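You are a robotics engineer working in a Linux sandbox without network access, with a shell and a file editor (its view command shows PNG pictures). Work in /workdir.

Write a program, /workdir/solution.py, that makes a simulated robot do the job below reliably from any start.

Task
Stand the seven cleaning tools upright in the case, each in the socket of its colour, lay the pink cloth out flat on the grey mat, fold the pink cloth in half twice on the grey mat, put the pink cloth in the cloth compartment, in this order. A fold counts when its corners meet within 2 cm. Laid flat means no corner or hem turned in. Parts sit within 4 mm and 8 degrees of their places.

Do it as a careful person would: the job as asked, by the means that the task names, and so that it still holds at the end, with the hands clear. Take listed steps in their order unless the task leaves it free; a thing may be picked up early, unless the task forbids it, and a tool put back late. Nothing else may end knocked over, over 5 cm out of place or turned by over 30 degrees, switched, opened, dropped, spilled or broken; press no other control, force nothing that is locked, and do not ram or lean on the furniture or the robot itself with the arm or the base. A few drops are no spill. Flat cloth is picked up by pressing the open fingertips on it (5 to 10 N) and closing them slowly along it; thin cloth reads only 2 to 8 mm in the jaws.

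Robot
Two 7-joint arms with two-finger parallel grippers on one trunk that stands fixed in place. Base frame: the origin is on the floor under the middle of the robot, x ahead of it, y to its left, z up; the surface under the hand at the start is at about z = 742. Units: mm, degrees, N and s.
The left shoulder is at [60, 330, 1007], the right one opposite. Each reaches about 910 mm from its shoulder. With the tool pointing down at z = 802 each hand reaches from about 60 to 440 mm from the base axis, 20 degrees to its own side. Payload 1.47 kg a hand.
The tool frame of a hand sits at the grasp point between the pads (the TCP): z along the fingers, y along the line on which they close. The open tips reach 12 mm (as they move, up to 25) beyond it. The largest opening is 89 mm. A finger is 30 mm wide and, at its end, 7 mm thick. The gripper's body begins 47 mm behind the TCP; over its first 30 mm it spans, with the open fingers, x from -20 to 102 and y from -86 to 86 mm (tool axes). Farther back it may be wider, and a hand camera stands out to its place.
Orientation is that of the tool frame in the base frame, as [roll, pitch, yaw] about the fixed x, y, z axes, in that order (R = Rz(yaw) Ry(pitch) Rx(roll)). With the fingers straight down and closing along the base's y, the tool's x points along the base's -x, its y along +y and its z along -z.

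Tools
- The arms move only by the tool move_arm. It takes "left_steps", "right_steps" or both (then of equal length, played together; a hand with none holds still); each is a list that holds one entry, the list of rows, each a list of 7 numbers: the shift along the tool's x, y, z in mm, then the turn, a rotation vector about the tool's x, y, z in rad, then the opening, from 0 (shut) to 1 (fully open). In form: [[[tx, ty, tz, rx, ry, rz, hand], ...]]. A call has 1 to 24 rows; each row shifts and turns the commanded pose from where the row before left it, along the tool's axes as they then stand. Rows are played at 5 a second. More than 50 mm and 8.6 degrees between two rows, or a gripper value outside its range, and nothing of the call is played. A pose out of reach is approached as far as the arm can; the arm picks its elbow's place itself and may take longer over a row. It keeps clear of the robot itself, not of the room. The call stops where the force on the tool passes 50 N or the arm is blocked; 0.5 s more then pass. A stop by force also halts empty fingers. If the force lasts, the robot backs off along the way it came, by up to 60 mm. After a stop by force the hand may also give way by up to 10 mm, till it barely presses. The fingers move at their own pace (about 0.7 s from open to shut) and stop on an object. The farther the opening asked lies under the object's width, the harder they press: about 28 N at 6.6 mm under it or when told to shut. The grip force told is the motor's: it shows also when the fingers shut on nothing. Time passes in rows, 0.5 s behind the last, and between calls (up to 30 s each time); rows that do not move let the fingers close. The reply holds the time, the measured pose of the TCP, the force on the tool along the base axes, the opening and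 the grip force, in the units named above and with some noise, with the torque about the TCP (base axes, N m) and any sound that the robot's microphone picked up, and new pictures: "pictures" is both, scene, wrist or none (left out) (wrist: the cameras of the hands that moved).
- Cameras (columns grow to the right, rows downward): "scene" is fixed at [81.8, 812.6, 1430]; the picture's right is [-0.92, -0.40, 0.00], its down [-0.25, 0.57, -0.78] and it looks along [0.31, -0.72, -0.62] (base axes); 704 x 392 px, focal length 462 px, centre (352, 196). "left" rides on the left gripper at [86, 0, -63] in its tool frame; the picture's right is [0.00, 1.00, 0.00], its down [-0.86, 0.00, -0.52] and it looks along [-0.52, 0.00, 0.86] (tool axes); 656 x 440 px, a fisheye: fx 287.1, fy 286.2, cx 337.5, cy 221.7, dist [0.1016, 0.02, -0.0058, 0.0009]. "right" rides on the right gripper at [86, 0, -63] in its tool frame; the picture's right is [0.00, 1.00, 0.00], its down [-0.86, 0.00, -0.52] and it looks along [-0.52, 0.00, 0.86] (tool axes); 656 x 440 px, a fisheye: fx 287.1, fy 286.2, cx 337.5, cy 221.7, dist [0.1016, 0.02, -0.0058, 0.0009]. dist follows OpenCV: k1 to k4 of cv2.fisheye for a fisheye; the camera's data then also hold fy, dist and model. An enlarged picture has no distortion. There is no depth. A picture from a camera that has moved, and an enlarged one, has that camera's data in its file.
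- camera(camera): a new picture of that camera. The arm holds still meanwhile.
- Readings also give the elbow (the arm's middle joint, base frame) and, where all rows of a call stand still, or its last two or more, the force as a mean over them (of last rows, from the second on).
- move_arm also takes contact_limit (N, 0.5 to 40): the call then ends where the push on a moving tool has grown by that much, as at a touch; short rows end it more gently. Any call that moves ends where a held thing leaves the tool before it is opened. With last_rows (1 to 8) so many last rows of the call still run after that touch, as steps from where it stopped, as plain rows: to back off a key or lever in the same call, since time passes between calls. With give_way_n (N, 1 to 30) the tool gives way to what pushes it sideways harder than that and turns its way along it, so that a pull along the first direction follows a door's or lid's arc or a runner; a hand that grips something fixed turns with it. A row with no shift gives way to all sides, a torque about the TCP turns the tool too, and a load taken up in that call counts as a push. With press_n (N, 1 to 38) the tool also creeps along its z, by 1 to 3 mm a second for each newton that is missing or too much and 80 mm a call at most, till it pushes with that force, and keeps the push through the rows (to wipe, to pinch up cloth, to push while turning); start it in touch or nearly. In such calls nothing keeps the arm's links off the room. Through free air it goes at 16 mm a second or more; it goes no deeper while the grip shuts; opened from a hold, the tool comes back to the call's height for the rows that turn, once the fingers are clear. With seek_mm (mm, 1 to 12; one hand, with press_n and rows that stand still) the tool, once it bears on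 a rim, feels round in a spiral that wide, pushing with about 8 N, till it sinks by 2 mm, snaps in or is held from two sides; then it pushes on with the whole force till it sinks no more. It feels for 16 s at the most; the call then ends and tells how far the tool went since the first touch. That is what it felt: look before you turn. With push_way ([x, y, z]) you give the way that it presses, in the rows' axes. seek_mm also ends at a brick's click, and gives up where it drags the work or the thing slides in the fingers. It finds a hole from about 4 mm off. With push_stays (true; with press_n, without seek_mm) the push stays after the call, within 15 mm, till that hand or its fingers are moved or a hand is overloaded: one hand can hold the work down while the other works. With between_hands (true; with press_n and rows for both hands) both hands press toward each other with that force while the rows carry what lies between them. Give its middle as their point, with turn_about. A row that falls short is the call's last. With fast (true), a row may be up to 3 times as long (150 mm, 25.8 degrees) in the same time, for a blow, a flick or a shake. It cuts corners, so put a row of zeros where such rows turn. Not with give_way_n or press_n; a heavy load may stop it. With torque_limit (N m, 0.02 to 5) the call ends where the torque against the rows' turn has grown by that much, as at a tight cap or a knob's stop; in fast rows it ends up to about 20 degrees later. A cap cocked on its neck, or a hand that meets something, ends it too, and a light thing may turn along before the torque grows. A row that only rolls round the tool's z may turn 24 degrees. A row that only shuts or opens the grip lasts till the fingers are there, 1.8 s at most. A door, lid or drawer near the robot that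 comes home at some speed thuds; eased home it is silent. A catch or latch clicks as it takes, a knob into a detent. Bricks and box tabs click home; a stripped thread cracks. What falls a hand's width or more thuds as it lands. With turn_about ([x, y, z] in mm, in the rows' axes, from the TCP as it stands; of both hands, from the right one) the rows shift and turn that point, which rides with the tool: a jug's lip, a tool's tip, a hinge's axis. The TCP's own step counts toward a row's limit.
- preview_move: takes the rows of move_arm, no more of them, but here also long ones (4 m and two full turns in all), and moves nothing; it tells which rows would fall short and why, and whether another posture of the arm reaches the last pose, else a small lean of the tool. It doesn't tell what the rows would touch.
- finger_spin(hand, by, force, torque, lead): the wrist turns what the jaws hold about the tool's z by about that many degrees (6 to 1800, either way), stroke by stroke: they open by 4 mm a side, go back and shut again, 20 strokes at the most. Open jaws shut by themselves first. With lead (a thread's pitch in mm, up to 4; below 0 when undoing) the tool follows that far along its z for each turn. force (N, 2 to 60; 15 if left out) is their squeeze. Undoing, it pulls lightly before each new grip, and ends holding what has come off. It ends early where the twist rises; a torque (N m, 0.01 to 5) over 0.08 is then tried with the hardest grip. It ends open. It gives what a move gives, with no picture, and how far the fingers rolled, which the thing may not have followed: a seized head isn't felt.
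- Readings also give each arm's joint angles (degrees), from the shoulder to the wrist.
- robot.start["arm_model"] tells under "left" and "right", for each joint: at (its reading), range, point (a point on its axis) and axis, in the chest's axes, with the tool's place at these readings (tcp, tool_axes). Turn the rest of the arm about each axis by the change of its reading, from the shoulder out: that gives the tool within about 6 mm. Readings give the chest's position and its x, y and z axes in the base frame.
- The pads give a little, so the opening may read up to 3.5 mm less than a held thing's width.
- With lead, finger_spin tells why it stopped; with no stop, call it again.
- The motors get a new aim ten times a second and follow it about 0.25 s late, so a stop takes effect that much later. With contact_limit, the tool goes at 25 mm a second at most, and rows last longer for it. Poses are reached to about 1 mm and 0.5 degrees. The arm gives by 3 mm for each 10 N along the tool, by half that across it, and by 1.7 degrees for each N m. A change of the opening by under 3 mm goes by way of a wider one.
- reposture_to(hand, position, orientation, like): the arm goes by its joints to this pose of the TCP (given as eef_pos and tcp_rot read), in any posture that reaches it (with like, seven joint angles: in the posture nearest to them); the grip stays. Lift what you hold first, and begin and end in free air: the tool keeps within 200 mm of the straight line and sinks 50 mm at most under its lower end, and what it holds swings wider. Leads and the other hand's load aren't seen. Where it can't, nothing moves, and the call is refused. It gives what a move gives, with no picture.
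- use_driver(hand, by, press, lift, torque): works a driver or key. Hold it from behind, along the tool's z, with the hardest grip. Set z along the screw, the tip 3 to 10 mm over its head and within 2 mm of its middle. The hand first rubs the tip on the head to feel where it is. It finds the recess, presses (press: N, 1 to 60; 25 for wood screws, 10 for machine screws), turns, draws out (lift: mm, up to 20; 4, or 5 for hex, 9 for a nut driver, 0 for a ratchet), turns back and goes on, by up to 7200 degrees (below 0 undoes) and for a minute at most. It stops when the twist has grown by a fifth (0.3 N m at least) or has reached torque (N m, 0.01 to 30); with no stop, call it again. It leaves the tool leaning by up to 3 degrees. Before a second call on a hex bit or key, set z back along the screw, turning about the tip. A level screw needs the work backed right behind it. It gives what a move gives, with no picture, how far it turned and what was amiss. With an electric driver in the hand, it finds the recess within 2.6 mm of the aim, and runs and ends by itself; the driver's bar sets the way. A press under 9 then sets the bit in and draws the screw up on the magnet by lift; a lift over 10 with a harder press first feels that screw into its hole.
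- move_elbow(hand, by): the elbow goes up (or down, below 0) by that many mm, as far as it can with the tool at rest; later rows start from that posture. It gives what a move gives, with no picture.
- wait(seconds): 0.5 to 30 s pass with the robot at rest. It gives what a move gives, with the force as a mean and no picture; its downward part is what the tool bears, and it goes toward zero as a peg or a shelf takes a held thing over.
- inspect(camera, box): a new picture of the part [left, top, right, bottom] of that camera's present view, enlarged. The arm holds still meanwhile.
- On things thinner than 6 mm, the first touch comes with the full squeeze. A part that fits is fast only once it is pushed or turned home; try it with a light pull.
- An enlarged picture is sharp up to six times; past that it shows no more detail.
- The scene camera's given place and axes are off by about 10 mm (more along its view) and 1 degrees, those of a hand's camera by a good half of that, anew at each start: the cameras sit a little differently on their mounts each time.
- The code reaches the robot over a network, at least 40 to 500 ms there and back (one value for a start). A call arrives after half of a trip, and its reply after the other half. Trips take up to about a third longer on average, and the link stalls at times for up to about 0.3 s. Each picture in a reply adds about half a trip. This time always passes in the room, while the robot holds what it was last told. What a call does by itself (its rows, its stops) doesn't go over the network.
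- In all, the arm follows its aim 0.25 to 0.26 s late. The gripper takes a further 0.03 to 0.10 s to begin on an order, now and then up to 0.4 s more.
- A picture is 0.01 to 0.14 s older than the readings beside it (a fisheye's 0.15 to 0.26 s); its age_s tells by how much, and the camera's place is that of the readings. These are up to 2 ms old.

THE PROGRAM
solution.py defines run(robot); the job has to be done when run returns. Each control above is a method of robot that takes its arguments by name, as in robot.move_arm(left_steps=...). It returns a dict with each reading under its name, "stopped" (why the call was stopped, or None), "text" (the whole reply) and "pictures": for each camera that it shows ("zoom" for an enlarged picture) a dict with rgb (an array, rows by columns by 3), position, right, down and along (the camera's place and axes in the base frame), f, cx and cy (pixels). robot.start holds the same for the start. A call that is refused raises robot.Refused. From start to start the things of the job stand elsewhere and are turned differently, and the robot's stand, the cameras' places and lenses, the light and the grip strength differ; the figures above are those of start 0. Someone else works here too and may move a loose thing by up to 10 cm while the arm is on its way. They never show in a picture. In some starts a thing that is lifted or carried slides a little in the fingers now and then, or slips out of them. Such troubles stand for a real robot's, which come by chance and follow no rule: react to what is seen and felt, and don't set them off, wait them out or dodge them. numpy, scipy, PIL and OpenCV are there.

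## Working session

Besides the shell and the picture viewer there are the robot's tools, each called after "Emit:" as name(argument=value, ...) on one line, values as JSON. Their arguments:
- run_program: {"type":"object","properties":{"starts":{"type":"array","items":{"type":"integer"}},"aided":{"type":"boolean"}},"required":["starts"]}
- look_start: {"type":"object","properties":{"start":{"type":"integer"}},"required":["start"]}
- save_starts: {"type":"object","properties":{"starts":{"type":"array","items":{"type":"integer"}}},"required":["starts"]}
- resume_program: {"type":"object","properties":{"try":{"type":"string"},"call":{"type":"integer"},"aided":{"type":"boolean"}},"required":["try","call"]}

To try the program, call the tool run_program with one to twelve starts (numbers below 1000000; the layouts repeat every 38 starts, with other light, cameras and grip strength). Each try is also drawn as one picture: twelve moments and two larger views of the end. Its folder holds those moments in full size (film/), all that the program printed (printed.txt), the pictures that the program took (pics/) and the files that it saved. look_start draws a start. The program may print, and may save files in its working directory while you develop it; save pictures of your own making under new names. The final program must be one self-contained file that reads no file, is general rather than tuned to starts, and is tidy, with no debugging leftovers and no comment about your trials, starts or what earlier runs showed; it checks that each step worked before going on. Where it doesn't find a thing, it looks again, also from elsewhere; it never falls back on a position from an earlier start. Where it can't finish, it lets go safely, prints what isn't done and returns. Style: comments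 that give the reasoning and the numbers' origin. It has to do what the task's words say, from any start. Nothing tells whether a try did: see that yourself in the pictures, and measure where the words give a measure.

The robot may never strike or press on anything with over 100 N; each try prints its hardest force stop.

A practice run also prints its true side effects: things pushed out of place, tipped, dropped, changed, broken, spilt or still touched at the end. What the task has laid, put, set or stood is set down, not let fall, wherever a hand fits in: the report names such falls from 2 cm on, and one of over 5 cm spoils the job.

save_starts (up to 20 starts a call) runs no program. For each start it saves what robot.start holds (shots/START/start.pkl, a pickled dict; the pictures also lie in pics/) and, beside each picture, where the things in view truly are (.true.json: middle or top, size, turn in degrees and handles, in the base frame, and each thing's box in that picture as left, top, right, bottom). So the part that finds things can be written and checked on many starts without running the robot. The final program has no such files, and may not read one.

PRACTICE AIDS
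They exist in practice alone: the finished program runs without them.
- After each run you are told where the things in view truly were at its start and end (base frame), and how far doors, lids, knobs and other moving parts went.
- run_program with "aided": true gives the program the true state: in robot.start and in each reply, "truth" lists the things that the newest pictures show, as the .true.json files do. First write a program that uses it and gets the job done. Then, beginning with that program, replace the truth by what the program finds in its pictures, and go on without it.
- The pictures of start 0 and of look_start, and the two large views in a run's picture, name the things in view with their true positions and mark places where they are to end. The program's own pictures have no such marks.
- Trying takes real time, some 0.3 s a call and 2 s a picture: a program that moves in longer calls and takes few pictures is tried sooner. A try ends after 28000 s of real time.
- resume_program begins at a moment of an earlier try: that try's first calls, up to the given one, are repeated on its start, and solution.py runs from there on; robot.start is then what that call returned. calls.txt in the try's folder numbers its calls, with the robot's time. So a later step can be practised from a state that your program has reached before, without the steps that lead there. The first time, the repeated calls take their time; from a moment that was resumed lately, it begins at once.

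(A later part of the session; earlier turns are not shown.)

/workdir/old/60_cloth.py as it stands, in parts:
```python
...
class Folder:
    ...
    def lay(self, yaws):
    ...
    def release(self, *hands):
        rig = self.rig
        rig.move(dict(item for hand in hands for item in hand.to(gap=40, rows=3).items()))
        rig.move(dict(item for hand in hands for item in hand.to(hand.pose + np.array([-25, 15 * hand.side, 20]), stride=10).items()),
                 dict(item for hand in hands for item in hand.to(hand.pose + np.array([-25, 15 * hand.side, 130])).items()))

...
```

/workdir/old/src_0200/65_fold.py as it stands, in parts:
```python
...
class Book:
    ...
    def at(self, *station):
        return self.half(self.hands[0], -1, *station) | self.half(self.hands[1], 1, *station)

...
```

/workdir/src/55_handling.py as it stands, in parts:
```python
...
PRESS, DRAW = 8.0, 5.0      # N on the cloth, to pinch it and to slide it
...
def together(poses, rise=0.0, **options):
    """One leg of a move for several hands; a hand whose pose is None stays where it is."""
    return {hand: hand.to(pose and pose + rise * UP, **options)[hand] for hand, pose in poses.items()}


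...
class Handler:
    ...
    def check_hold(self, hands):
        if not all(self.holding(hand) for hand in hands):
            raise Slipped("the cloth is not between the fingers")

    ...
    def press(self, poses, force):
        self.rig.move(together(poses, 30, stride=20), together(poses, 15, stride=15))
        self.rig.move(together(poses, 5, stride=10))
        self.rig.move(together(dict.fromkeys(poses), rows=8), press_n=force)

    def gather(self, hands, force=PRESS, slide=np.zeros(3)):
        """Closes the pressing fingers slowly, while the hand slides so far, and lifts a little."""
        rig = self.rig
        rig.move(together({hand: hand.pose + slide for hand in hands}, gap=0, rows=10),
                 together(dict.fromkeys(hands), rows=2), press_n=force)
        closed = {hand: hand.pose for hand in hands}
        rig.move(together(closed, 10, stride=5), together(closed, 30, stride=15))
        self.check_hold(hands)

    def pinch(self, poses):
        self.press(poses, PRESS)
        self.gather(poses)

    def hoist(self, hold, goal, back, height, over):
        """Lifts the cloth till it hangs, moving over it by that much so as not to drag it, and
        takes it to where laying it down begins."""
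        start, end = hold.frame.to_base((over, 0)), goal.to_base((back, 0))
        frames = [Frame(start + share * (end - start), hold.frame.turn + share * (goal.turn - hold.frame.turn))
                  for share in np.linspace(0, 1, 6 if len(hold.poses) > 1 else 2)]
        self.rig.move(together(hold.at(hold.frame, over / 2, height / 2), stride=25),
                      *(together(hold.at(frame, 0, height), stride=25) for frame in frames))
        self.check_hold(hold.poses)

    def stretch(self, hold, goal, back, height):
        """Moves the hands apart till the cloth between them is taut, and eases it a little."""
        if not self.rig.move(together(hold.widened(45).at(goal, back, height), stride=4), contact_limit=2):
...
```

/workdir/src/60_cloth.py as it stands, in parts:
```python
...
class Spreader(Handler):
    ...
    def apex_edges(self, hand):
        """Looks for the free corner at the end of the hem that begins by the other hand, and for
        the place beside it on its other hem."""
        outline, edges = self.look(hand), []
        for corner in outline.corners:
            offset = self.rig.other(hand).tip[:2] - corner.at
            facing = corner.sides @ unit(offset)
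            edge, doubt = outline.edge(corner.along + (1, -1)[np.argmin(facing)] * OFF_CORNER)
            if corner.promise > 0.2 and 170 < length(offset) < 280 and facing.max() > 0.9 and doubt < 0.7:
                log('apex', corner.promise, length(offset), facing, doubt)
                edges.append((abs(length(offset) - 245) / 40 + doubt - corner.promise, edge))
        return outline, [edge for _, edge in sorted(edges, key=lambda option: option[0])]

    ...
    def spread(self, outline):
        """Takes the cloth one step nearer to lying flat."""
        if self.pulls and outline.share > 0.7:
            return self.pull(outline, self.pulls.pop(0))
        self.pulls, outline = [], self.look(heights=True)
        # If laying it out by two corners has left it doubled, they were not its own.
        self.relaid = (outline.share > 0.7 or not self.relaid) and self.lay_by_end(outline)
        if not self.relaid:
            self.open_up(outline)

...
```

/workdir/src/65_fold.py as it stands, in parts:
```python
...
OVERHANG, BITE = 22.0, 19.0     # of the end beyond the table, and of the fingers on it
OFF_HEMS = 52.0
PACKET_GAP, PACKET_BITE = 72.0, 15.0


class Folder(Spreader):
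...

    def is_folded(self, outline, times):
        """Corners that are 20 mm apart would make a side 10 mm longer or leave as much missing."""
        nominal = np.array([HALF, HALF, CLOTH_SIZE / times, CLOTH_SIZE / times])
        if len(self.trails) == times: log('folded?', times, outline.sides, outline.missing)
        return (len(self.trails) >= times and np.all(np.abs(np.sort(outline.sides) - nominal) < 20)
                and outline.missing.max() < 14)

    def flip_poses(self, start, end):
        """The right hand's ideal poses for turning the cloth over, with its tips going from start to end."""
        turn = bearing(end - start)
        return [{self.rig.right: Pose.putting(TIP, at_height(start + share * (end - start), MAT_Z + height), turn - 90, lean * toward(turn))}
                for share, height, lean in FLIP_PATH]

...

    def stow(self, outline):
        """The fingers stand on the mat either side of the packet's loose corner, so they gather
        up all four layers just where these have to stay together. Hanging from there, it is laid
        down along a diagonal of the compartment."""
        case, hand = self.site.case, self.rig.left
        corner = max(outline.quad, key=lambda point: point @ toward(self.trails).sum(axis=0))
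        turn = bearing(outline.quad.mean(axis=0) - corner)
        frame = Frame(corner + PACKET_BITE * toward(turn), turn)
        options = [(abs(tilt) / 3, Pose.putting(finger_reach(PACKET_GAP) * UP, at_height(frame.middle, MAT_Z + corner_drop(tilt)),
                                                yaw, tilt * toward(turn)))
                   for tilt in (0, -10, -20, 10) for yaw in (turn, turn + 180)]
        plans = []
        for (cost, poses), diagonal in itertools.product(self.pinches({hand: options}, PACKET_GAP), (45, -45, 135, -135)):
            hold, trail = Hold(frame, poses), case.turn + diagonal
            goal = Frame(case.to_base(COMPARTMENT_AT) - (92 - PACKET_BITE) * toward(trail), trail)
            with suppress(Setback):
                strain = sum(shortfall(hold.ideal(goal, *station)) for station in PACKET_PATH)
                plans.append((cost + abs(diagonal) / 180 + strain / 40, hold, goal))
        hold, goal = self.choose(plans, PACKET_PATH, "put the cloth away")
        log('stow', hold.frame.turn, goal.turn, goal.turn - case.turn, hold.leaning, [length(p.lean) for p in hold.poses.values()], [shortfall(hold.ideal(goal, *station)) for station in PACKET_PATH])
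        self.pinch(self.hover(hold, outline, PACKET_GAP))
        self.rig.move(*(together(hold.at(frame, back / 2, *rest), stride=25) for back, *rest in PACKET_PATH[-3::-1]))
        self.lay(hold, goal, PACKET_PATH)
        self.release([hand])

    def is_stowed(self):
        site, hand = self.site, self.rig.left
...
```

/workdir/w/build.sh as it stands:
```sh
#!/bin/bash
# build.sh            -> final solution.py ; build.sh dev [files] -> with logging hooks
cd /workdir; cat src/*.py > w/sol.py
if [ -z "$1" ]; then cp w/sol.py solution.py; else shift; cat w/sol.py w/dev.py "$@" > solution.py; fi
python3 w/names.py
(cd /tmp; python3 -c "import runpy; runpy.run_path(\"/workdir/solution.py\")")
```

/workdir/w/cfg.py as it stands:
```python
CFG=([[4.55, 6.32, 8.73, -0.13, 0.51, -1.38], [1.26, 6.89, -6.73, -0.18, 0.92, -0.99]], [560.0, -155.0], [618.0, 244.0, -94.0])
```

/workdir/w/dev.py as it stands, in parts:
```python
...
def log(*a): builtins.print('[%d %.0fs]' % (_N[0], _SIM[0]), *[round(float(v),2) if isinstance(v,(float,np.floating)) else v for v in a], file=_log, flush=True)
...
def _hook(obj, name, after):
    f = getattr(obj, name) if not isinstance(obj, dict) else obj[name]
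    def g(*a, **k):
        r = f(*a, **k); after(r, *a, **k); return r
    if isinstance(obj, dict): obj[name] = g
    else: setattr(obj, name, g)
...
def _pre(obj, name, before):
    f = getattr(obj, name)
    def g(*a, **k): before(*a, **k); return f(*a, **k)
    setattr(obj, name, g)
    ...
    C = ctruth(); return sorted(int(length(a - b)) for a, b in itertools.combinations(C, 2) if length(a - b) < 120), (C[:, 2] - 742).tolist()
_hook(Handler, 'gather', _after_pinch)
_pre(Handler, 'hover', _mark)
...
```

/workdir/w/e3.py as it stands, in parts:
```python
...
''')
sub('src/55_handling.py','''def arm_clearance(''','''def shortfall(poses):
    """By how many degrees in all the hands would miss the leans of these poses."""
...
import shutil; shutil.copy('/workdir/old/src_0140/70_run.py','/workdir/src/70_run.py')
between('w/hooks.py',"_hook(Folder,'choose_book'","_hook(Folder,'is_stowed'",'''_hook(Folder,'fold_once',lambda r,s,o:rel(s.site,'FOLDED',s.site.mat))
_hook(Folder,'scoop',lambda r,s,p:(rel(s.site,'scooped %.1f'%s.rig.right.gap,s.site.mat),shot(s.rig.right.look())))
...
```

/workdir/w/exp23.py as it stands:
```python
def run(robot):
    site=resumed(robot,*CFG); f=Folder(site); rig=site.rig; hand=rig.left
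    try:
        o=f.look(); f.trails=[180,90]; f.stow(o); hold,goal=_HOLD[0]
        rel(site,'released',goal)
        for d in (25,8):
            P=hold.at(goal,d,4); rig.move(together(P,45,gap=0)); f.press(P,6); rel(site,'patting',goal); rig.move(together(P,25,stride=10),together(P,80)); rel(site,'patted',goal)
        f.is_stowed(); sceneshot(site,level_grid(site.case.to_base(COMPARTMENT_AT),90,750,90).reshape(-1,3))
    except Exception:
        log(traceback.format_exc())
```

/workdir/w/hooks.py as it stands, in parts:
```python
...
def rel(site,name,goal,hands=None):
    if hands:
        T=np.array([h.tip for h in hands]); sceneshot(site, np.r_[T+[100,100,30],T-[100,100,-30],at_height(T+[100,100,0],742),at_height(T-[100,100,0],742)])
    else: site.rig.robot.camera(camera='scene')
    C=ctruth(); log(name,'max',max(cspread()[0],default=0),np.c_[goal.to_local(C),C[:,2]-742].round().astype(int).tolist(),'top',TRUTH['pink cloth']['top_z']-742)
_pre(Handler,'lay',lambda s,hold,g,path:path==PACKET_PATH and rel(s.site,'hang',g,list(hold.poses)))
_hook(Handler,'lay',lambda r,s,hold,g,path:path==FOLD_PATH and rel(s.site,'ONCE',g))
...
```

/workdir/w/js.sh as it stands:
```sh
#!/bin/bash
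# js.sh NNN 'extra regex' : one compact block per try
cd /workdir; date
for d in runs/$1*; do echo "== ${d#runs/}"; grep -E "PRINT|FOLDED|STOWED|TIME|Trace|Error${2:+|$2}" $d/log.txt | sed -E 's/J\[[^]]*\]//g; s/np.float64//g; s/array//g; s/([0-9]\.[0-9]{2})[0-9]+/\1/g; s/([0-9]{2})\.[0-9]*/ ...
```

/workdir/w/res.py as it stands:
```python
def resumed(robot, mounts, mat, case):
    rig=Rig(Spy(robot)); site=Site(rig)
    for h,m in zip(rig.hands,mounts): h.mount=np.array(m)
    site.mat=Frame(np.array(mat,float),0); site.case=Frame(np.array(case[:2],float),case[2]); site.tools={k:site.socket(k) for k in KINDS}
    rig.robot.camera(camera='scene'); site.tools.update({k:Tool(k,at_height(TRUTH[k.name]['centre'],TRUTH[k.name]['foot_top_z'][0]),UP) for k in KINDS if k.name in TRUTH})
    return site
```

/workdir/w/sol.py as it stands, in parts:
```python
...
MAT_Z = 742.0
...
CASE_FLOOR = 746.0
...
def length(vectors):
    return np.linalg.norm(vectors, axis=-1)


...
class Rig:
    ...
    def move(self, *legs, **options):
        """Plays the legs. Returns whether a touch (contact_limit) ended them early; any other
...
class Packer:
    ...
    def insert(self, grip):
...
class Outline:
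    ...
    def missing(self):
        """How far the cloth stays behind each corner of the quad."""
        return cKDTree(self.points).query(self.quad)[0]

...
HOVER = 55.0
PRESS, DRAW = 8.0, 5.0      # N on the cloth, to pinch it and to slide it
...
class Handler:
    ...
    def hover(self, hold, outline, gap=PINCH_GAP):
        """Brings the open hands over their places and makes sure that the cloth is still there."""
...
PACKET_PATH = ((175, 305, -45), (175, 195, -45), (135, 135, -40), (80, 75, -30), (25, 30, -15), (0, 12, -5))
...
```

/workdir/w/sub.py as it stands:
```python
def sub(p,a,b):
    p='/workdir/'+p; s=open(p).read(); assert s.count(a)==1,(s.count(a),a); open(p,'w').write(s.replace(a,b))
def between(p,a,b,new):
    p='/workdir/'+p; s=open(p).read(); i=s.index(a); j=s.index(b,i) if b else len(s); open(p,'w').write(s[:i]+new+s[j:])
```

View /workdir/w/a.png

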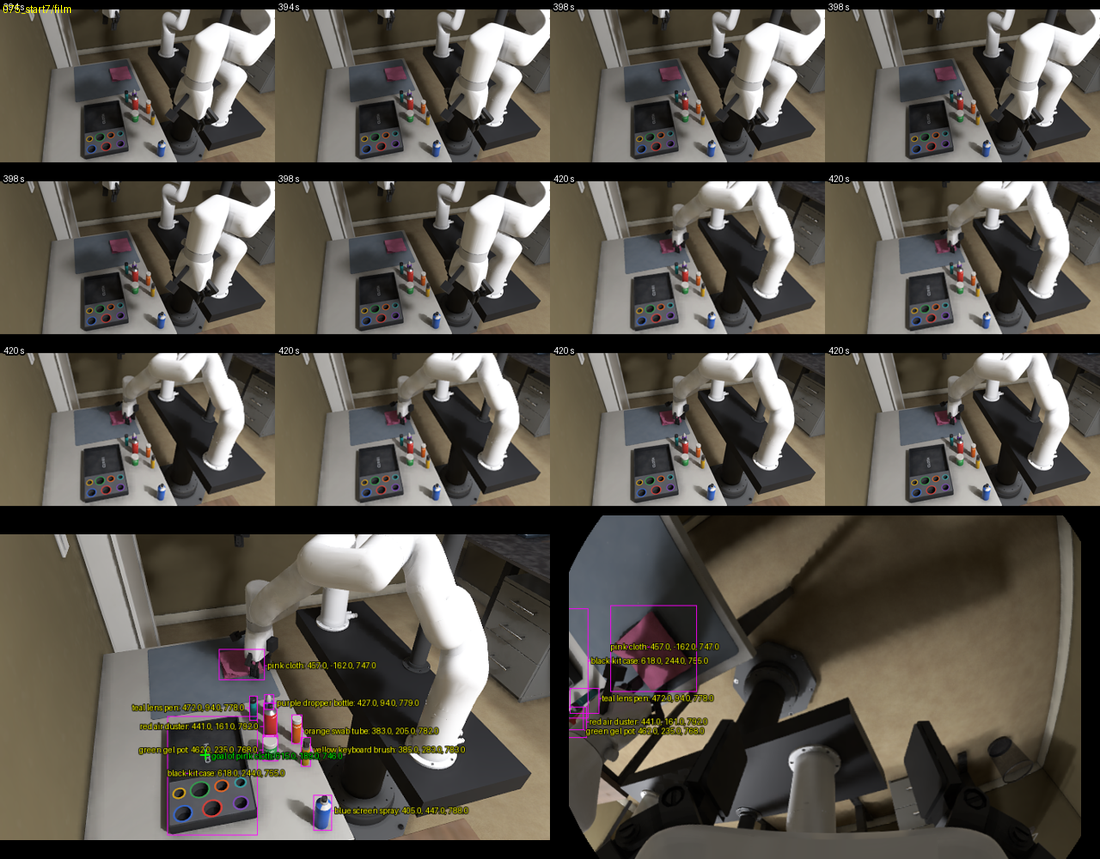

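```bash
cd /workdir; python3 - <<'E'
import sys; sys.path.insert(0,'/workdir/w')
from sub import *
sub('w/hooks.py',"_pre(Handler,'lay',lambda s,hold,g,path:path==PACKET_PATH and rel(s.site,'hang',g,list(hold.poses)))",
"_pre(Handler,'lay',lambda s,hold,g,path:path==PACKET_PATH and (_HOLD.__setitem__(0,(hold,g)),rel(s.site,'hang',hold.frame,list(hold.poses))))")
p='src/55_handling.py'
s=open(p).read()
a=s.index('    def gather'); b=s.index('    def hoist')
s=s[:a]+'''    def pinch(self, poses):
        """Presses, closes the fingers slowly and lifts a little."""
        rig = self.rig
        self.press(poses, PRESS)
        for _ in range(6):
            # Cloth that buckles away between the closing fingers is reported as lost.
            with suppress(Slipped):
                rig.move(together(dict.fromkeys(poses), gap=0, rows=10), together(dict.fromkeys(poses), rows=2), press_n=PRESS)
                break
            for hand in poses:
                hand.asked_gap = hand.gap
        closed = {hand: hand.pose for hand in poses}
        rig.move(together(closed, 10, stride=5), together(closed, 30, stride=15))
        self.check_hold(poses)

'''+s[b:]
open(p,'w').write(s)
sub('w/dev.py',"_hook(Handler, 'gather', _after_pinch)","_hook(Handler, 'pinch', _after_pinch)")
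E
grep -n 'gather' src/*.py w/dev.py w/hooks.py
w/build.sh dev w/cfg.py w/res.py w/hooks.py w/exp23.py
```

```text
src/20_rig.py:195:        """Takes an empty hand up and aside, and undoes any twist that its arm has gathered."""
src/65_fold.py:93:        """The fingers stand on the mat either side of the packet's loose corner, so they gather
```

Emit:
resume_program(try="072_start7", call=196, aided=true)

```text
start 7: the program ran to its end; ended at 476 s after 45 calls; force stops 0; side effects: none; picture: runs/076_start7/film.png
truly, at the start (base frame, mm): black kit case middle [618.0, 244.0, 755.0], turned -94.0 degrees; blue screen spray middle [405.0, 447.0, 788.0], turned 42.0 degrees; red air duster middle [441.0, 161.0, 792.0], turned -107.0 degrees; purple dropper bottle middle [427.0, 94.0, 779.0], turned -81.0 degrees; yellow keyboard brush middle [385.0, 283.0, 783.0], turned -88.0 degrees; green gel pot middle [462.0, 235.0, 768.0], turned 141.0 degrees; orange swab tube middle [383.0, 205.0, 782.0], turned 174.0 degrees; teal lens pen middle [472.0, 94.0, 778.0], turned 41.0 degrees; pink cloth middle [587.0, -113.0, 760.0], its own corners [[494.0, -69.0, 757.0], [564.0, -99.0, 743.0], [570.0, -166.0, 765.0], [652.0, -12.0, 743.0]], 32% lying open; grey mat top [560.0, -155.0, 742.0], turned -90.0 degrees; cloth compartment top [615.0, 189.0, 746.0], turned -94.0 degrees
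truly, at the end (base frame, mm): black kit case middle [618.0, 244.0, 755.0], turned -94.0 degrees; blue screen spray middle [405.0, 447.0, 788.0], turned 42.0 degrees; red air duster middle [441.0, 161.0, 792.0], turned -107.0 degrees; purple dropper bottle middle [427.0, 94.0, 779.0], turned -81.0 degrees; yellow keyboard brush middle [385.0, 283.0, 783.0], turned -88.0 degrees; green gel pot middle [462.0, 235.0, 768.0], turned 141.0 degrees; orange swab tube middle [383.0, 205.0, 782.0], turned 174.0 degrees; teal lens pen middle [472.0, 94.0, 778.0], turned 41.0 degrees; pink cloth middle [605.0, 192.0, 751.0], its own corners [[674.0, 245.0, 757.0], [680.0, 247.0, 747.0], [682.0, 238.0, 747.0], [677.0, 247.0, 753.0]], 24% lying open; grey mat top [560.0, -155.0, 742.0], turned -90.0 degrees; cloth compartment top [615.0, 189.0, 746.0], turned -94.0 degrees
truly, parts that move: light switch rocker turns from -7 (shut) to 7 (open) degrees: 7 at the start, 7 to 7 on the way, 7 at the end
```

```bash
cd /workdir; W=200 w/js.sh 076 'max|pinched|ed\?|\] (f[lo]|stow)|^ |Setback|Fell|STOW'; python3 w/mont.py 3 500 runs/076_start7/[st]0*.png
```

```text
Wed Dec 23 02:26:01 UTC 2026
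== 076_start7
[8] stow -47 -139 -45 1 [(0.0)] [(0.0),(0.0),(0.0),(0.0),(0.0),(0.0)]
[18] pinched l 5.9 corner [-5.9 -1.5 -3.9]
[21] hang max 20 [[83,1,324],[85,4,304],[84,4,309],[85,1,316]] top 329
[27] released max 23 [[-4,-2,28],[-8,-2,5],[-4,7,9],[-6,-2,21]] top 35
[32] patting max 12 [[-4,-1,8],[-12,2,5],[-6,11,6],[-9,0,6]] top 35
[34] patted max 14 [[-4,-2,14],[-11,1,5],[-6,9,5],[-8,-1,11]] top 35
[39] patting max 12 [[-6,-2,7],[-12,1,5],[-7,10,6],[-8,-1,6]] top 35
[41] patted max 14 [[-5,-3,15],[-11,0,5],[-6,8,5],[-8,-2,11]] top 35
[44] stowed? [142 123 139 130] [3.5 1.4 3.3 2.2] [76 83]
[44] STOWED True ([5,6,9,11,11,14],[15,5,5,11]) [[-60,56],[-62,62],[-53,64],[-62,59]]
```

View /workdir/w/a.png

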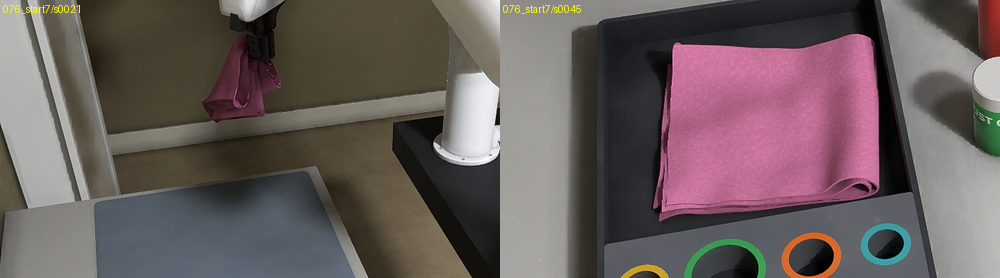

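```bash
cd /workdir
python3 - <<'E'
import sys; sys.path.insert(0,'/workdir/w')
from sub import *
p='src/65_fold.py'
sub(p,'72.0, 15.0','66.0, 12.0')
sub(p,'''        self.pinch(self.hover(hold, outline, PACKET_GAP))
''','''        self.hover(hold, outline, PACKET_GAP)
        self.pat(hold, frame)
        self.pinch(hold.poses)
''')
sub(p,'''        self.lay(hold, goal, PACKET_PATH)
        self.release([hand])
''','''        self.lay(hold, goal, PACKET_PATH)
        self.release([hand])
        self.pat(hold, goal, CASE_FLOOR)
''')
sub(p,'''    def stow(self''','''    def pat(self, hold, frame, ground=MAT_Z):
        """Where the cloth was held its upper layers stay arched, till they are pressed down."""
        poses = hold.at(frame, 20, ground - MAT_Z + 4)
        self.rig.move(together(poses, 50, gap=0, rows=4))
        self.press(poses, DRAW)
        self.rig.move(together(poses, 40, stride=10), together(poses, HOVER, gap=PACKET_GAP, rows=4))

    def stow(self''')
s=open(p).read()
a=s.index('    def is_folded'); b=s.index('    def flip_poses')
s=s[:a]+'''    def is_folded(self, outline, times):
        """Corners that are 20 mm apart would make a side 10 mm longer or leave as much missing."""
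        least, most = FOLDED_SIDES[times]
        if len(self.trails) == times: log('folded?', times, outline.sides, outline.missing)
        sides = np.sort(outline.sides).reshape(2, 2).T
        return len(self.trails) >= times and np.all((least < sides) & (sides < most)) and outline.missing.max() < 14

'''+s[b:]
s=s.replace('OFF_HEMS = 52.0\n','OFF_HEMS = 52.0\nFOLDED_SIDES = {1: ((112, 250), (142, 290)), 2: ((112, 125), (144, 149))}\n')
open(p,'w').write(s)
p='src/60_cloth.py'
sub(p,'170 < length(offset)','212 < length(offset)')
sub(p,'if self.pulls and outline.share > 0.7:','if self.pulls and outline.share > 0.6:')
E
grep -h 'folded? 1' runs/06*/log.txt | cut -c1-90 | tail -20; cat w/exp3.py; sed -n 1,60p w/dev.py | cut -c1-260; cat w/js.sh
```

```text
[185 368s] folded? 1 [283.8 139.7 288.  140.4] [0.3 3.3 3.  9.5]
[195 397s] folded? 1 [278.8 127.2 280.6 158.1] [5.3 3.1 8.2 8.7]
[176 357s] folded? 1 [282.9 137.  280.8 152.1] [4.7 2.6 4.  6.3]
[189 351s] folded? 1 [285.7 140.1 277.8 120.6] [8.1 2.5 3.2 2. ]
[210 409s] folded? 1 [283.5 119.5 278.7 121.7] [6.3 3.6 0.8 3.1]
[190 361s] folded? 1 [286.7 138.1 276.4 122.1] [5.4 8.  0.3 1.5]
[191 347s] folded? 1 [282.7 118.7 279.3 125.9] [6.3 4.1 0.1 0.1]
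[192 357s] folded? 1 [123.9 274.2 127.8 286.8] [6.8 0.7 0.2 3.5]
[190 398s] folded? 1 [281.  120.4 277.6 126.7] [3.9 2.5 1.7 0.3]
[189 408s] folded? 1 [124.1 280.7 128.2 281.7] [1.8 3.2 0.7 4.4]
[171 347s] folded? 1 [123.8 277.9 122.4 279.2] [2.5 1.2 4.  7.2]
Packer.step=lambda s: (s.site.tools or s.site.find_tools() or s.site.tools.update({k:s.site.socket(k) for k in KINDS if 0})) or True
_run=run
def run(robot):
    try: _run(Spy(robot))
    except TimeoutError: log('TIME')
    except Exception: log(traceback.format_exc())
LIMIT=440
# ---- development hooks (not part of the final program)
import builtins, time as _time, traceback, pickle, json as _json
np.set_printoptions(precision=1, suppress=True, linewidth=250)
_log = open('log.txt', 'w'); TRUTH = {}; _N = [0]; _T0 = _time.time(); _SIM=[0]
def log(*a): builtins.print('[%d %.0fs]' % (_N[0], _SIM[0]), *[round(float(v),2) if isinstance(v,(float,np.floating)) else v for v in a], file=_log, flush=True)
def print(*a, **k): log('PRINT', *a)
class Spy:
    def __init__(s, robot):
        s._r = robot; s.Refused = robot.Refused; s.start = dict(robot.start); s._note(robot.start)
        if s.start.get('time_s') != 0.0:
            s.start = dict(s.wait(seconds=0.5)); s.start['pictures'] = {c: s.camera(camera=c)['pictures'][c] for c in ('left', 'right')}
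    def _note(s, r):
        for t in r.get('truth') or []: TRUTH[t['name']] = t
        _SIM[0] = r.get('time_s', _SIM[0])
    def __getattr__(s, name):
        def call(**kw):
            t = _time.time(); r = getattr(s._r, name)(**kw); _N[0] += 1; s._note(r)
            if name in ('move_arm', 'reposture_to', 'move_elbow'):
                hs = [h for h in ('left', 'right') if h + '_steps' in kw or kw.get('hand') == h]
                log('  .', name[-5:], len(kw.get(hs[0] + '_steps', [[]])[0]), {k: v for k, v in kw.items() if 'steps' not in k and name == 'move_arm'} or '', '%.0fr' % (_time.time() - t),
                    *['%s %s F%s%s g%.1f/%.0f J%s' % (h[0].upper(), np.array(r[h + '_eef_pos']), np.array(r[h + '_force']), ' M%s rot%s' % (np.rint(100 * np.array(r[h + '_moment']) @ Rotation.from_euler('xyz', r[h + '_tcp_rot'], degrees=True).as_matrix()).asty
            return r
        return call
def ctruth():
    t = TRUTH.get('pink cloth'); return np.array(t['own_corners']) if t else np.zeros((0, 3))
_seen = Outline.seen.__func__
def _draw(o):
    view, middle, half, z, n, C = o._dev; pitch = half / 250
    im = view.resample(view.rgb, level_grid(middle, half, z, pitch)); im = np.ascontiguousarray((255 * np.clip(im / 255,0,1) ** .75).astype('u1').transpose(1, 0, 2)[::-1, ::-1, ::-1])
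    px = lambda p: tuple(np.rint(250 - (np.array(p)[:2] - middle[:2])[::-1] / pitch).astype(int).tolist())
    for p, h in zip(o.points[::8], o.heights[::8]):
        if h > 3: cv2.circle(im, px(p), 2, (255, 100, 0) if h < 11 else (0, 0, 255), -1)
    for i, c in enumerate(C):
        p = px(view.on_level(view.project(c), z)); cv2.circle(im, p, 7, (0, 255, 255), 1); cv2.putText(im, str(i) + ('^%d' % (c[2] - 742) if c[2] > 746 else ''), (p[0] - 20, p[1] - 9), 0, .7, (0, 255, 255), 2)
    for c in o.corners:
        if c.promise > .03: cv2.circle(im, px(c.at), 2, (0, 255, 0), -1); cv2.putText(im, '%d' % (100 * c.promise), px(c.at + 25 * pitch * c.sides.sum(0)), 0, .7, (0, 255, 0), 2)
    del o.__dict__['corners']
    for p in getattr(o, '_marks', []):
        for y in (-27, 27): cv2.line(im, px(p.to_base([-15, y, 24])), px(p.to_base([15, y, 24])), (255, 255, 255), 2)
    cv2.imwrite('%s%04d.png' % ('o' if half > 150 else 'c', n), im)
def _seen2(cls, view, middle, half, z=MAT_Z):
    o = _seen(cls, view, middle, half, z)
    if half > 400 or o is None: return o
    o._dev = view, middle, half, z, _N[0], ctruth(); _draw(o)
    pickle.dump(dict(pic={k: v for k, v in view.picture.items() if k != 'rgb'}, png=cv2.imencode('.png', view.picture['rgb'])[1], position=view.position, axes=view.axes, middle=middle, half=half, z=z, truth=ctruth(), open=TRUTH.get('pink cloth', {}).get('lies_
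    if half > 150: log('outline area', o.share, 'open', TRUTH.get('pink cloth', {}).get('lies_open'), 'top', TRUTH.get('pink cloth', {}).get('top_z'), 'truth', ctruth().astype(int).tolist())
    return o
Outline.seen = classmethod(_seen2)
_fit_mount = fit_mount
def fit_mount(s, c, d):
    r = _fit_mount(s, c, d); log('mount', np.round(r[0], 2).tolist(), r[1].middle, r[1].turn, 'err', np.round(r[2], 2).tolist(), [len(x[1]) for x in s]); return r
def _hook(obj, name, after):
    f = getattr(obj, name) if not isinstance(obj, dict) else obj[name]
    def g(*a, **k):
        r = f(*a, **k); after(r, *a, **k); return r
    if isinstance(obj, dict): obj[name] = g
    else: setattr(obj, name, g)
def terr(t): return None if t is None else str((t.at(t.kind.height / 2) - TRUTH[t.kind.name]["centre"]) if t.kind.name in TRUTH else t.foot) + ("" if t.upright else "LYING" + str(t.axis))
_hook(Site, 'spot_tool', lambda r, s, k, v, *a: a or log('  spot', k.name, len(v), terr(r)))
_hook(Site, 'follow_case', lambda r, s, v: log('  case', r, len(ring_middles(v, s.case)), s.case.middle, s.case.turn))
#!/bin/bash
# js.sh NNN 'extra regex' : one compact block per try
cd /workdir; date
for d in runs/$1*; do echo "== ${d#runs/}"; grep -E "PRINT|FOLDED|STOWED|TIME|Trace|Error${2:+|$2}" $d/log.txt | sed -E 's/J\[[^]]*\]//g; s/np.float64//g; s/array//g; s/([0-9]\.[0-9]{2})[0-9]+/\1/g; s/([0-9]{2})\.[0-9]*/\1/g; s/\.0?([], ])/\1/g; s/ +/ /g; s/, /,/g; s/\[ /[/g; s/ \]/]/g; s/ [0-9]+s\]/]/; s/PRINT //; s/left/L/g; s/right/R/g' | cut -c1-${W:-150}; done
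```

```bash
cd /workdir; cat src/40_tools.py
```

```text
# ------------------------------------------------------------------------------------------
# Packing the tools
# ------------------------------------------------------------------------------------------
SOCKET_DEPTH = CASE_TOP - CASE_FLOOR
SIDE_ROOM = 5.0     # between each open finger and the tool; neighbours stand from 18 mm away
GOOD_CLEARANCE = 4.0


@dataclass(frozen=True)
class Grip:
    """A way to hold a tool: the fingertips at a height on it, and the hand tilted from its axis
    toward the camera's side, about the line on which the fingers close."""
    hand: Hand
    kind: Kind
    tilt: float
    height: float

    @classmethod
    def for_packing(cls, hand, kind, tilt):
        """With 22 mm of the pads on the tool, as long as that leaves 5 mm over the case."""
        return cls(hand, kind, tilt, max(kind.shoulder - 22, SOCKET_DEPTH + 5 + corner_drop(tilt)))

    @property
    def gap(self):
        return 2 * (self.kind.radius + SIDE_ROOM)

    def pose(self, tool, yaw):
        """The hand's pose on the upright tool."""
        return Pose.putting(TIP, tool.at(self.height), yaw, self.tilt * toward(yaw))


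class Packer:
    """Takes the tools to their sockets."""

    def __init__(self, site):
        self.site, self.rig = site, site.rig
        self.loads = {}     # for a hand that holds a tool: the tool and the hand's pose as taken

    # -------------------------------------------------------------------------- planning
    def room(self, hand, pose, points, kind):
        """The hand's clearance at a pose on a tool, if it can get there and lift from there.
        The fingers are meant to come close to case and table, so 2 mm are enough for those."""
        if not (hand.reaches(pose) and hand.reaches(pose + 120 * UP)):
            return -np.inf
        points = pose.to_base(points)
        fixed = self.site.fixed_clearance(points)
        return min(self.site.tool_clearance(points, kind), fixed if fixed < 2 else np.inf)

    def best_yaw(self, grip, tool):
        """The clearance and yaw of the roomiest way round that an upright tool can be held."""
        points, options = hand_points(grip.hand, grip.gap), []
        for twist in range(-112, 113, 7):
            yaw = grip.hand.heading(tool.foot) + twist
            room = self.room(grip.hand, grip.pose(tool, yaw), points, tool.kind)
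            options.append((min(room, 14) - abs(twist) / 60, room, yaw))
        return max(options)[1:]

    def choose_grip(self, tool):
        """The straightest grip with room and reach both at the tool and at its socket (or else
        the roomiest), and its clearance."""
        options = []
        for tilt, hand in itertools.product((0, 10, 20, -10, 30, -20, 38, 46), self.rig.hands):
            grip = Grip.for_packing(hand, tool.kind, tilt)
            options.append((grip, min(self.best_yaw(grip, at)[0] for at in (tool, self.site.socket(tool.kind)))))
            if options[-1][1] >= GOOD_CLEARANCE:
                break
        return max(options, key=lambda option: option[1])

    def choose_order(self, kinds):
        """The usual order; but a hand that has to lean out over the near sockets to reach the
        far ones must fill those first."""
        site, known = self.site, self.site.tools

        def tightest(order):
            site.tools, rooms = dict(known), [GOOD_CLEARANCE]
            for kind in order:
                rooms += [self.choose_grip(known[kind])[1]] if known[kind].upright else []
                site.tools[kind] = site.socket(kind)
            site.tools = known
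            return min(rooms)

        def lateness(kind, weight):
            return KINDS.index(kind) - weight * length(site.socket(kind).foot - self.rig.left.shoulder)

        if tightest(kinds) >= GOOD_CLEARANCE:
            return kinds
        return max((sorted(kinds, key=lambda kind: lateness(kind, weight)) for weight in (0, 0.03, 0.1, 1)), key=tightest)

    def free_places(self, kind):
        """Places on the bare table with 40 mm of room round them, the roomiest first."""
        site = self.site
        places = level_grid(site.mat.to_base(TABLE_FROM_MAT.mean(axis=0)), 400, TABLE_Z, 40).reshape(-1, 3)
        places = places[site.on_table(places, 60) & (site.ground(places) == TABLE_Z)]
        rooms = np.array([min(site.tool_clearance(place[None], kind), site.case_distance(place[None])[0],
                              site.mat.to_local(place)[1] - MAT_SIZE[1] / 2) for place in places])
        return [places[index] for index in np.argsort(-rooms) if rooms[index] > 40 + kind.radius]

    def grips_on_lying(self, tool, leans):
        """Each (grip, pose) with room on a lying tool. The fingers lean toward its foot by one
        of the given angles, with the camera toward its top (side 1) or toward its foot (-1)."""
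        kind = tool.kind
        for (side, lean), share, hand in itertools.product(leans, (0.7, 0.5), self.rig.hands):
            grip = Grip(hand, kind, side * (90 - lean), share * kind.shoulder)
            fingers = -np.sin(np.radians(lean)) * tool.axis - np.cos(np.radians(lean)) * UP
            past_axis = (kind.radius - 3 - corner_drop(lean)) / -fingers[2]
            pose = Pose.putting(TIP, tool.at(grip.height) + past_axis * fingers,
                                bearing(side * tool.axis), -lean * tool.axis[:2])
            if self.room(hand, pose, hand_points(hand, grip.gap), kind) > 2:
                yield grip, pose

    # -------------------------------------------------------------------------- moving
    def descend(self, hand, pose, heights):
        """Comes down on a pose in stages, each of which takes out what the last one missed.
        Going on downward keeps the play in the joints to one side."""
        for height in heights:
            self.rig.move(hand.to(pose + height * UP, stride=12))

    def held(self, hand):
        tool, pose = self.loads[hand]
        return tool.carried(pose, hand.pose)

    def take(self, grip, pose):
        """Takes a tool at about that pose. Someone may have moved it, or put another beside it,
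        so the hand looks again from just above and feels its way down."""
        site, rig, hand, kind = self.site, self.rig, grip.hand, grip.kind
        rig.rest(rig.other(hand))
        expected = site.tools[kind]
        over = expected.hull()[:, 2].max() + 20 + corner_drop(length(pose.lean)) - pose.to_base(TIP)[2]
        site.travel(hand, pose + over * UP, grip.gap)
        rig.settle()
        site.check_neighbours(hand.look(), expected)
        tool = refit_tool(hand.look_closely(expected.hull(30)), expected)
        if tool is None:
            raise Setback(f"the {kind.name} is no longer where it was")
        pose = pose.moved_with(expected.frame, tool.frame)
        self.descend(hand, pose, (over - 8, over - 14))
        if rig.move(hand.to(pose, stride=4), contact_limit=4) and hand.pose.tcp[2] > pose.tcp[2] + 4:
            raise Setback(f"the fingers met something on their way to the {kind.name}")
        rig.move(hand.to(gap=2 * kind.radius - 8, rows=2), hand.to(rows=2))
        if abs(hand.gap - 2 * kind.radius) > 4:
            raise Setback(f"the {kind.name} is not between the fingers")
        self.loads[hand] = tool.carried(pose, hand.pose), hand.pose
        del site.tools[kind]

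    def release(self, hand):
        tool, gap = self.held(hand), hand.gap + 2 * SIDE_ROOM
        del self.loads[hand]
        self.rig.move(hand.to(gap=gap), hand.to(rows=2))
        self.rig.move(hand.to(hand.pose + (tool.hull()[:, 2].max() + 30 - hand.tip[2]) * UP, stride=12))

    def set_down(self, hand, pose):
        """Lowers a held tool until it bears on what is under it, and lets go."""
        self.site.travel(hand, pose + 25 * UP, load=self.held(hand).hull())
        self.rig.move(hand.to(pose + -10 * UP, stride=2), contact_limit=3)
        self.release(hand)

    def insert(self, grip):
        site, rig, hand, kind = self.site, self.rig, grip.hand, grip.kind
        yaw = self.best_yaw(grip, site.socket(kind))[1]
        site.travel(hand, grip.pose(site.socket(kind), yaw) + (SOCKET_DEPTH + 30) * UP, load=self.held(hand).hull())
        # Seen from the same place, rings and tool share the camera's errors, which so cancel.
        rig.settle()
        if not site.follow_case(hand.look_closely(socket_field(site.case))):
            raise Setback("the case is no longer where it was")
        tool = refit_held(hand.look_closely(self.held(hand).hull(20)), self.held(hand), hand.pose)
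        if tool is None:
            raise Setback(f"the {kind.name} has shifted too far in the fingers")
        axis = tool.axis @ hand.pose.axes
        tilt = np.degrees(np.arctan2(axis[0], -axis[2]))
        home = Pose.putting(hand.pose.to_local(tool.foot), site.socket(kind).foot, yaw, tilt * toward(yaw))
        self.descend(hand, home + SOCKET_DEPTH * UP, (20, 12, 6))
        rig.move(hand.to(home + -8 * UP, stride=2), contact_limit=4)
        if hand.pose.tcp[2] - home.tcp[2] > 6:      # it bears on the rim or binds
            rig.move(hand.to(rows=3), press_n=8, seek_mm=4, push_way=(-UP @ hand.pose.axes).tolist())
        log('inserted', kind.name, hand.pose.tcp - home.tcp)
        if hand.pose.tcp[2] - home.tcp[2] > SOCKET_DEPTH / 2:
            raise Setback(f"the {kind.name} did not go into its socket")
        self.release(hand)
        site.tools[kind] = site.socket(kind)

    def stand_up(self, tool):
        """Stands a fallen tool on a free place. The hand can't go level so near the table, so
        it takes the tool at a slant and makes the quarter turn through the vertical. Where
        there is no room for that, the tool is first laid where there is."""
        kind, slants = tool.kind, ((1, 28), (-1, 45))
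        places = self.free_places(kind)
        for (grip, pose), place in itertools.product(self.grips_on_lying(tool, slants), places):
            room, yaw = self.best_yaw(grip, Tool(kind, place, UP))
            if room > 3 * GOOD_CLEARANCE:
                self.take(grip, pose)
                foot = grip.hand.pose.to_local(self.held(grip.hand).foot)
                return self.set_down(grip.hand, Pose.putting(foot, place, yaw, grip.tilt * toward(yaw)))
        steep = list(itertools.product((1, -1), (0, 20, -20)))
        for (grip, pose), place, turn in itertools.product(self.grips_on_lying(tool, steep), places, range(0, 360, 45)):
            axis = at_height(toward(turn), 0)
            laid = Tool(kind, place + kind.radius * UP - kind.height / 2 * axis, axis)
            goal = pose.moved_with(tool.frame, laid.frame) + (laid.foot[2] - tool.foot[2]) * UP
            if (self.room(grip.hand, goal, hand_points(grip.hand, grip.gap), kind) > GOOD_CLEARANCE
                    and any(self.grips_on_lying(laid, slants))):
                self.take(grip, pose)
                return self.set_down(grip.hand, goal)
        raise Setback(f"there is no way to stand the {kind.name} up")

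    def let_go(self):
        """Puts back what a hand still holds, and takes the hands clear."""
        for hand in self.rig.hands:
            if hand in self.loads and hand.gap > hand.asked_gap + 3:
                self.set_down(hand, self.loads[hand][1])
            self.loads.pop(hand, None)
            if hand.tip[2] < TABLE_Z + 120:
                self.rig.move(hand.to(gap=max(hand.gap + 6, hand.asked_gap)), hand.to(hand.pose + 60 * UP, stride=12))
            self.rig.rest(hand)

    def step(self):
        """Looks the table over and packs what is loose. Tells whether all was packed already."""
        site = self.site
        site.find_tools()
        loose = [kind for kind in KINDS if kind in site.tools and not site.packed(kind)]
        if not loose and len(site.tools) < len(KINDS):
            raise Setback("not found: " + ", ".join(kind.name for kind in KINDS if kind not in site.tools))
        for kind in self.choose_order(loose):
            tool = site.tools[kind]
            if not tool.upright:
                self.stand_up(tool)
                break
            grip, room = self.choose_grip(tool)
            if room <= 0:
                raise Setback(f"there is no room to pack the {kind.name}")
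            self.take(grip, grip.pose(tool, self.best_yaw(grip, tool)[1]))
            self.insert(grip)
        return not loose
```

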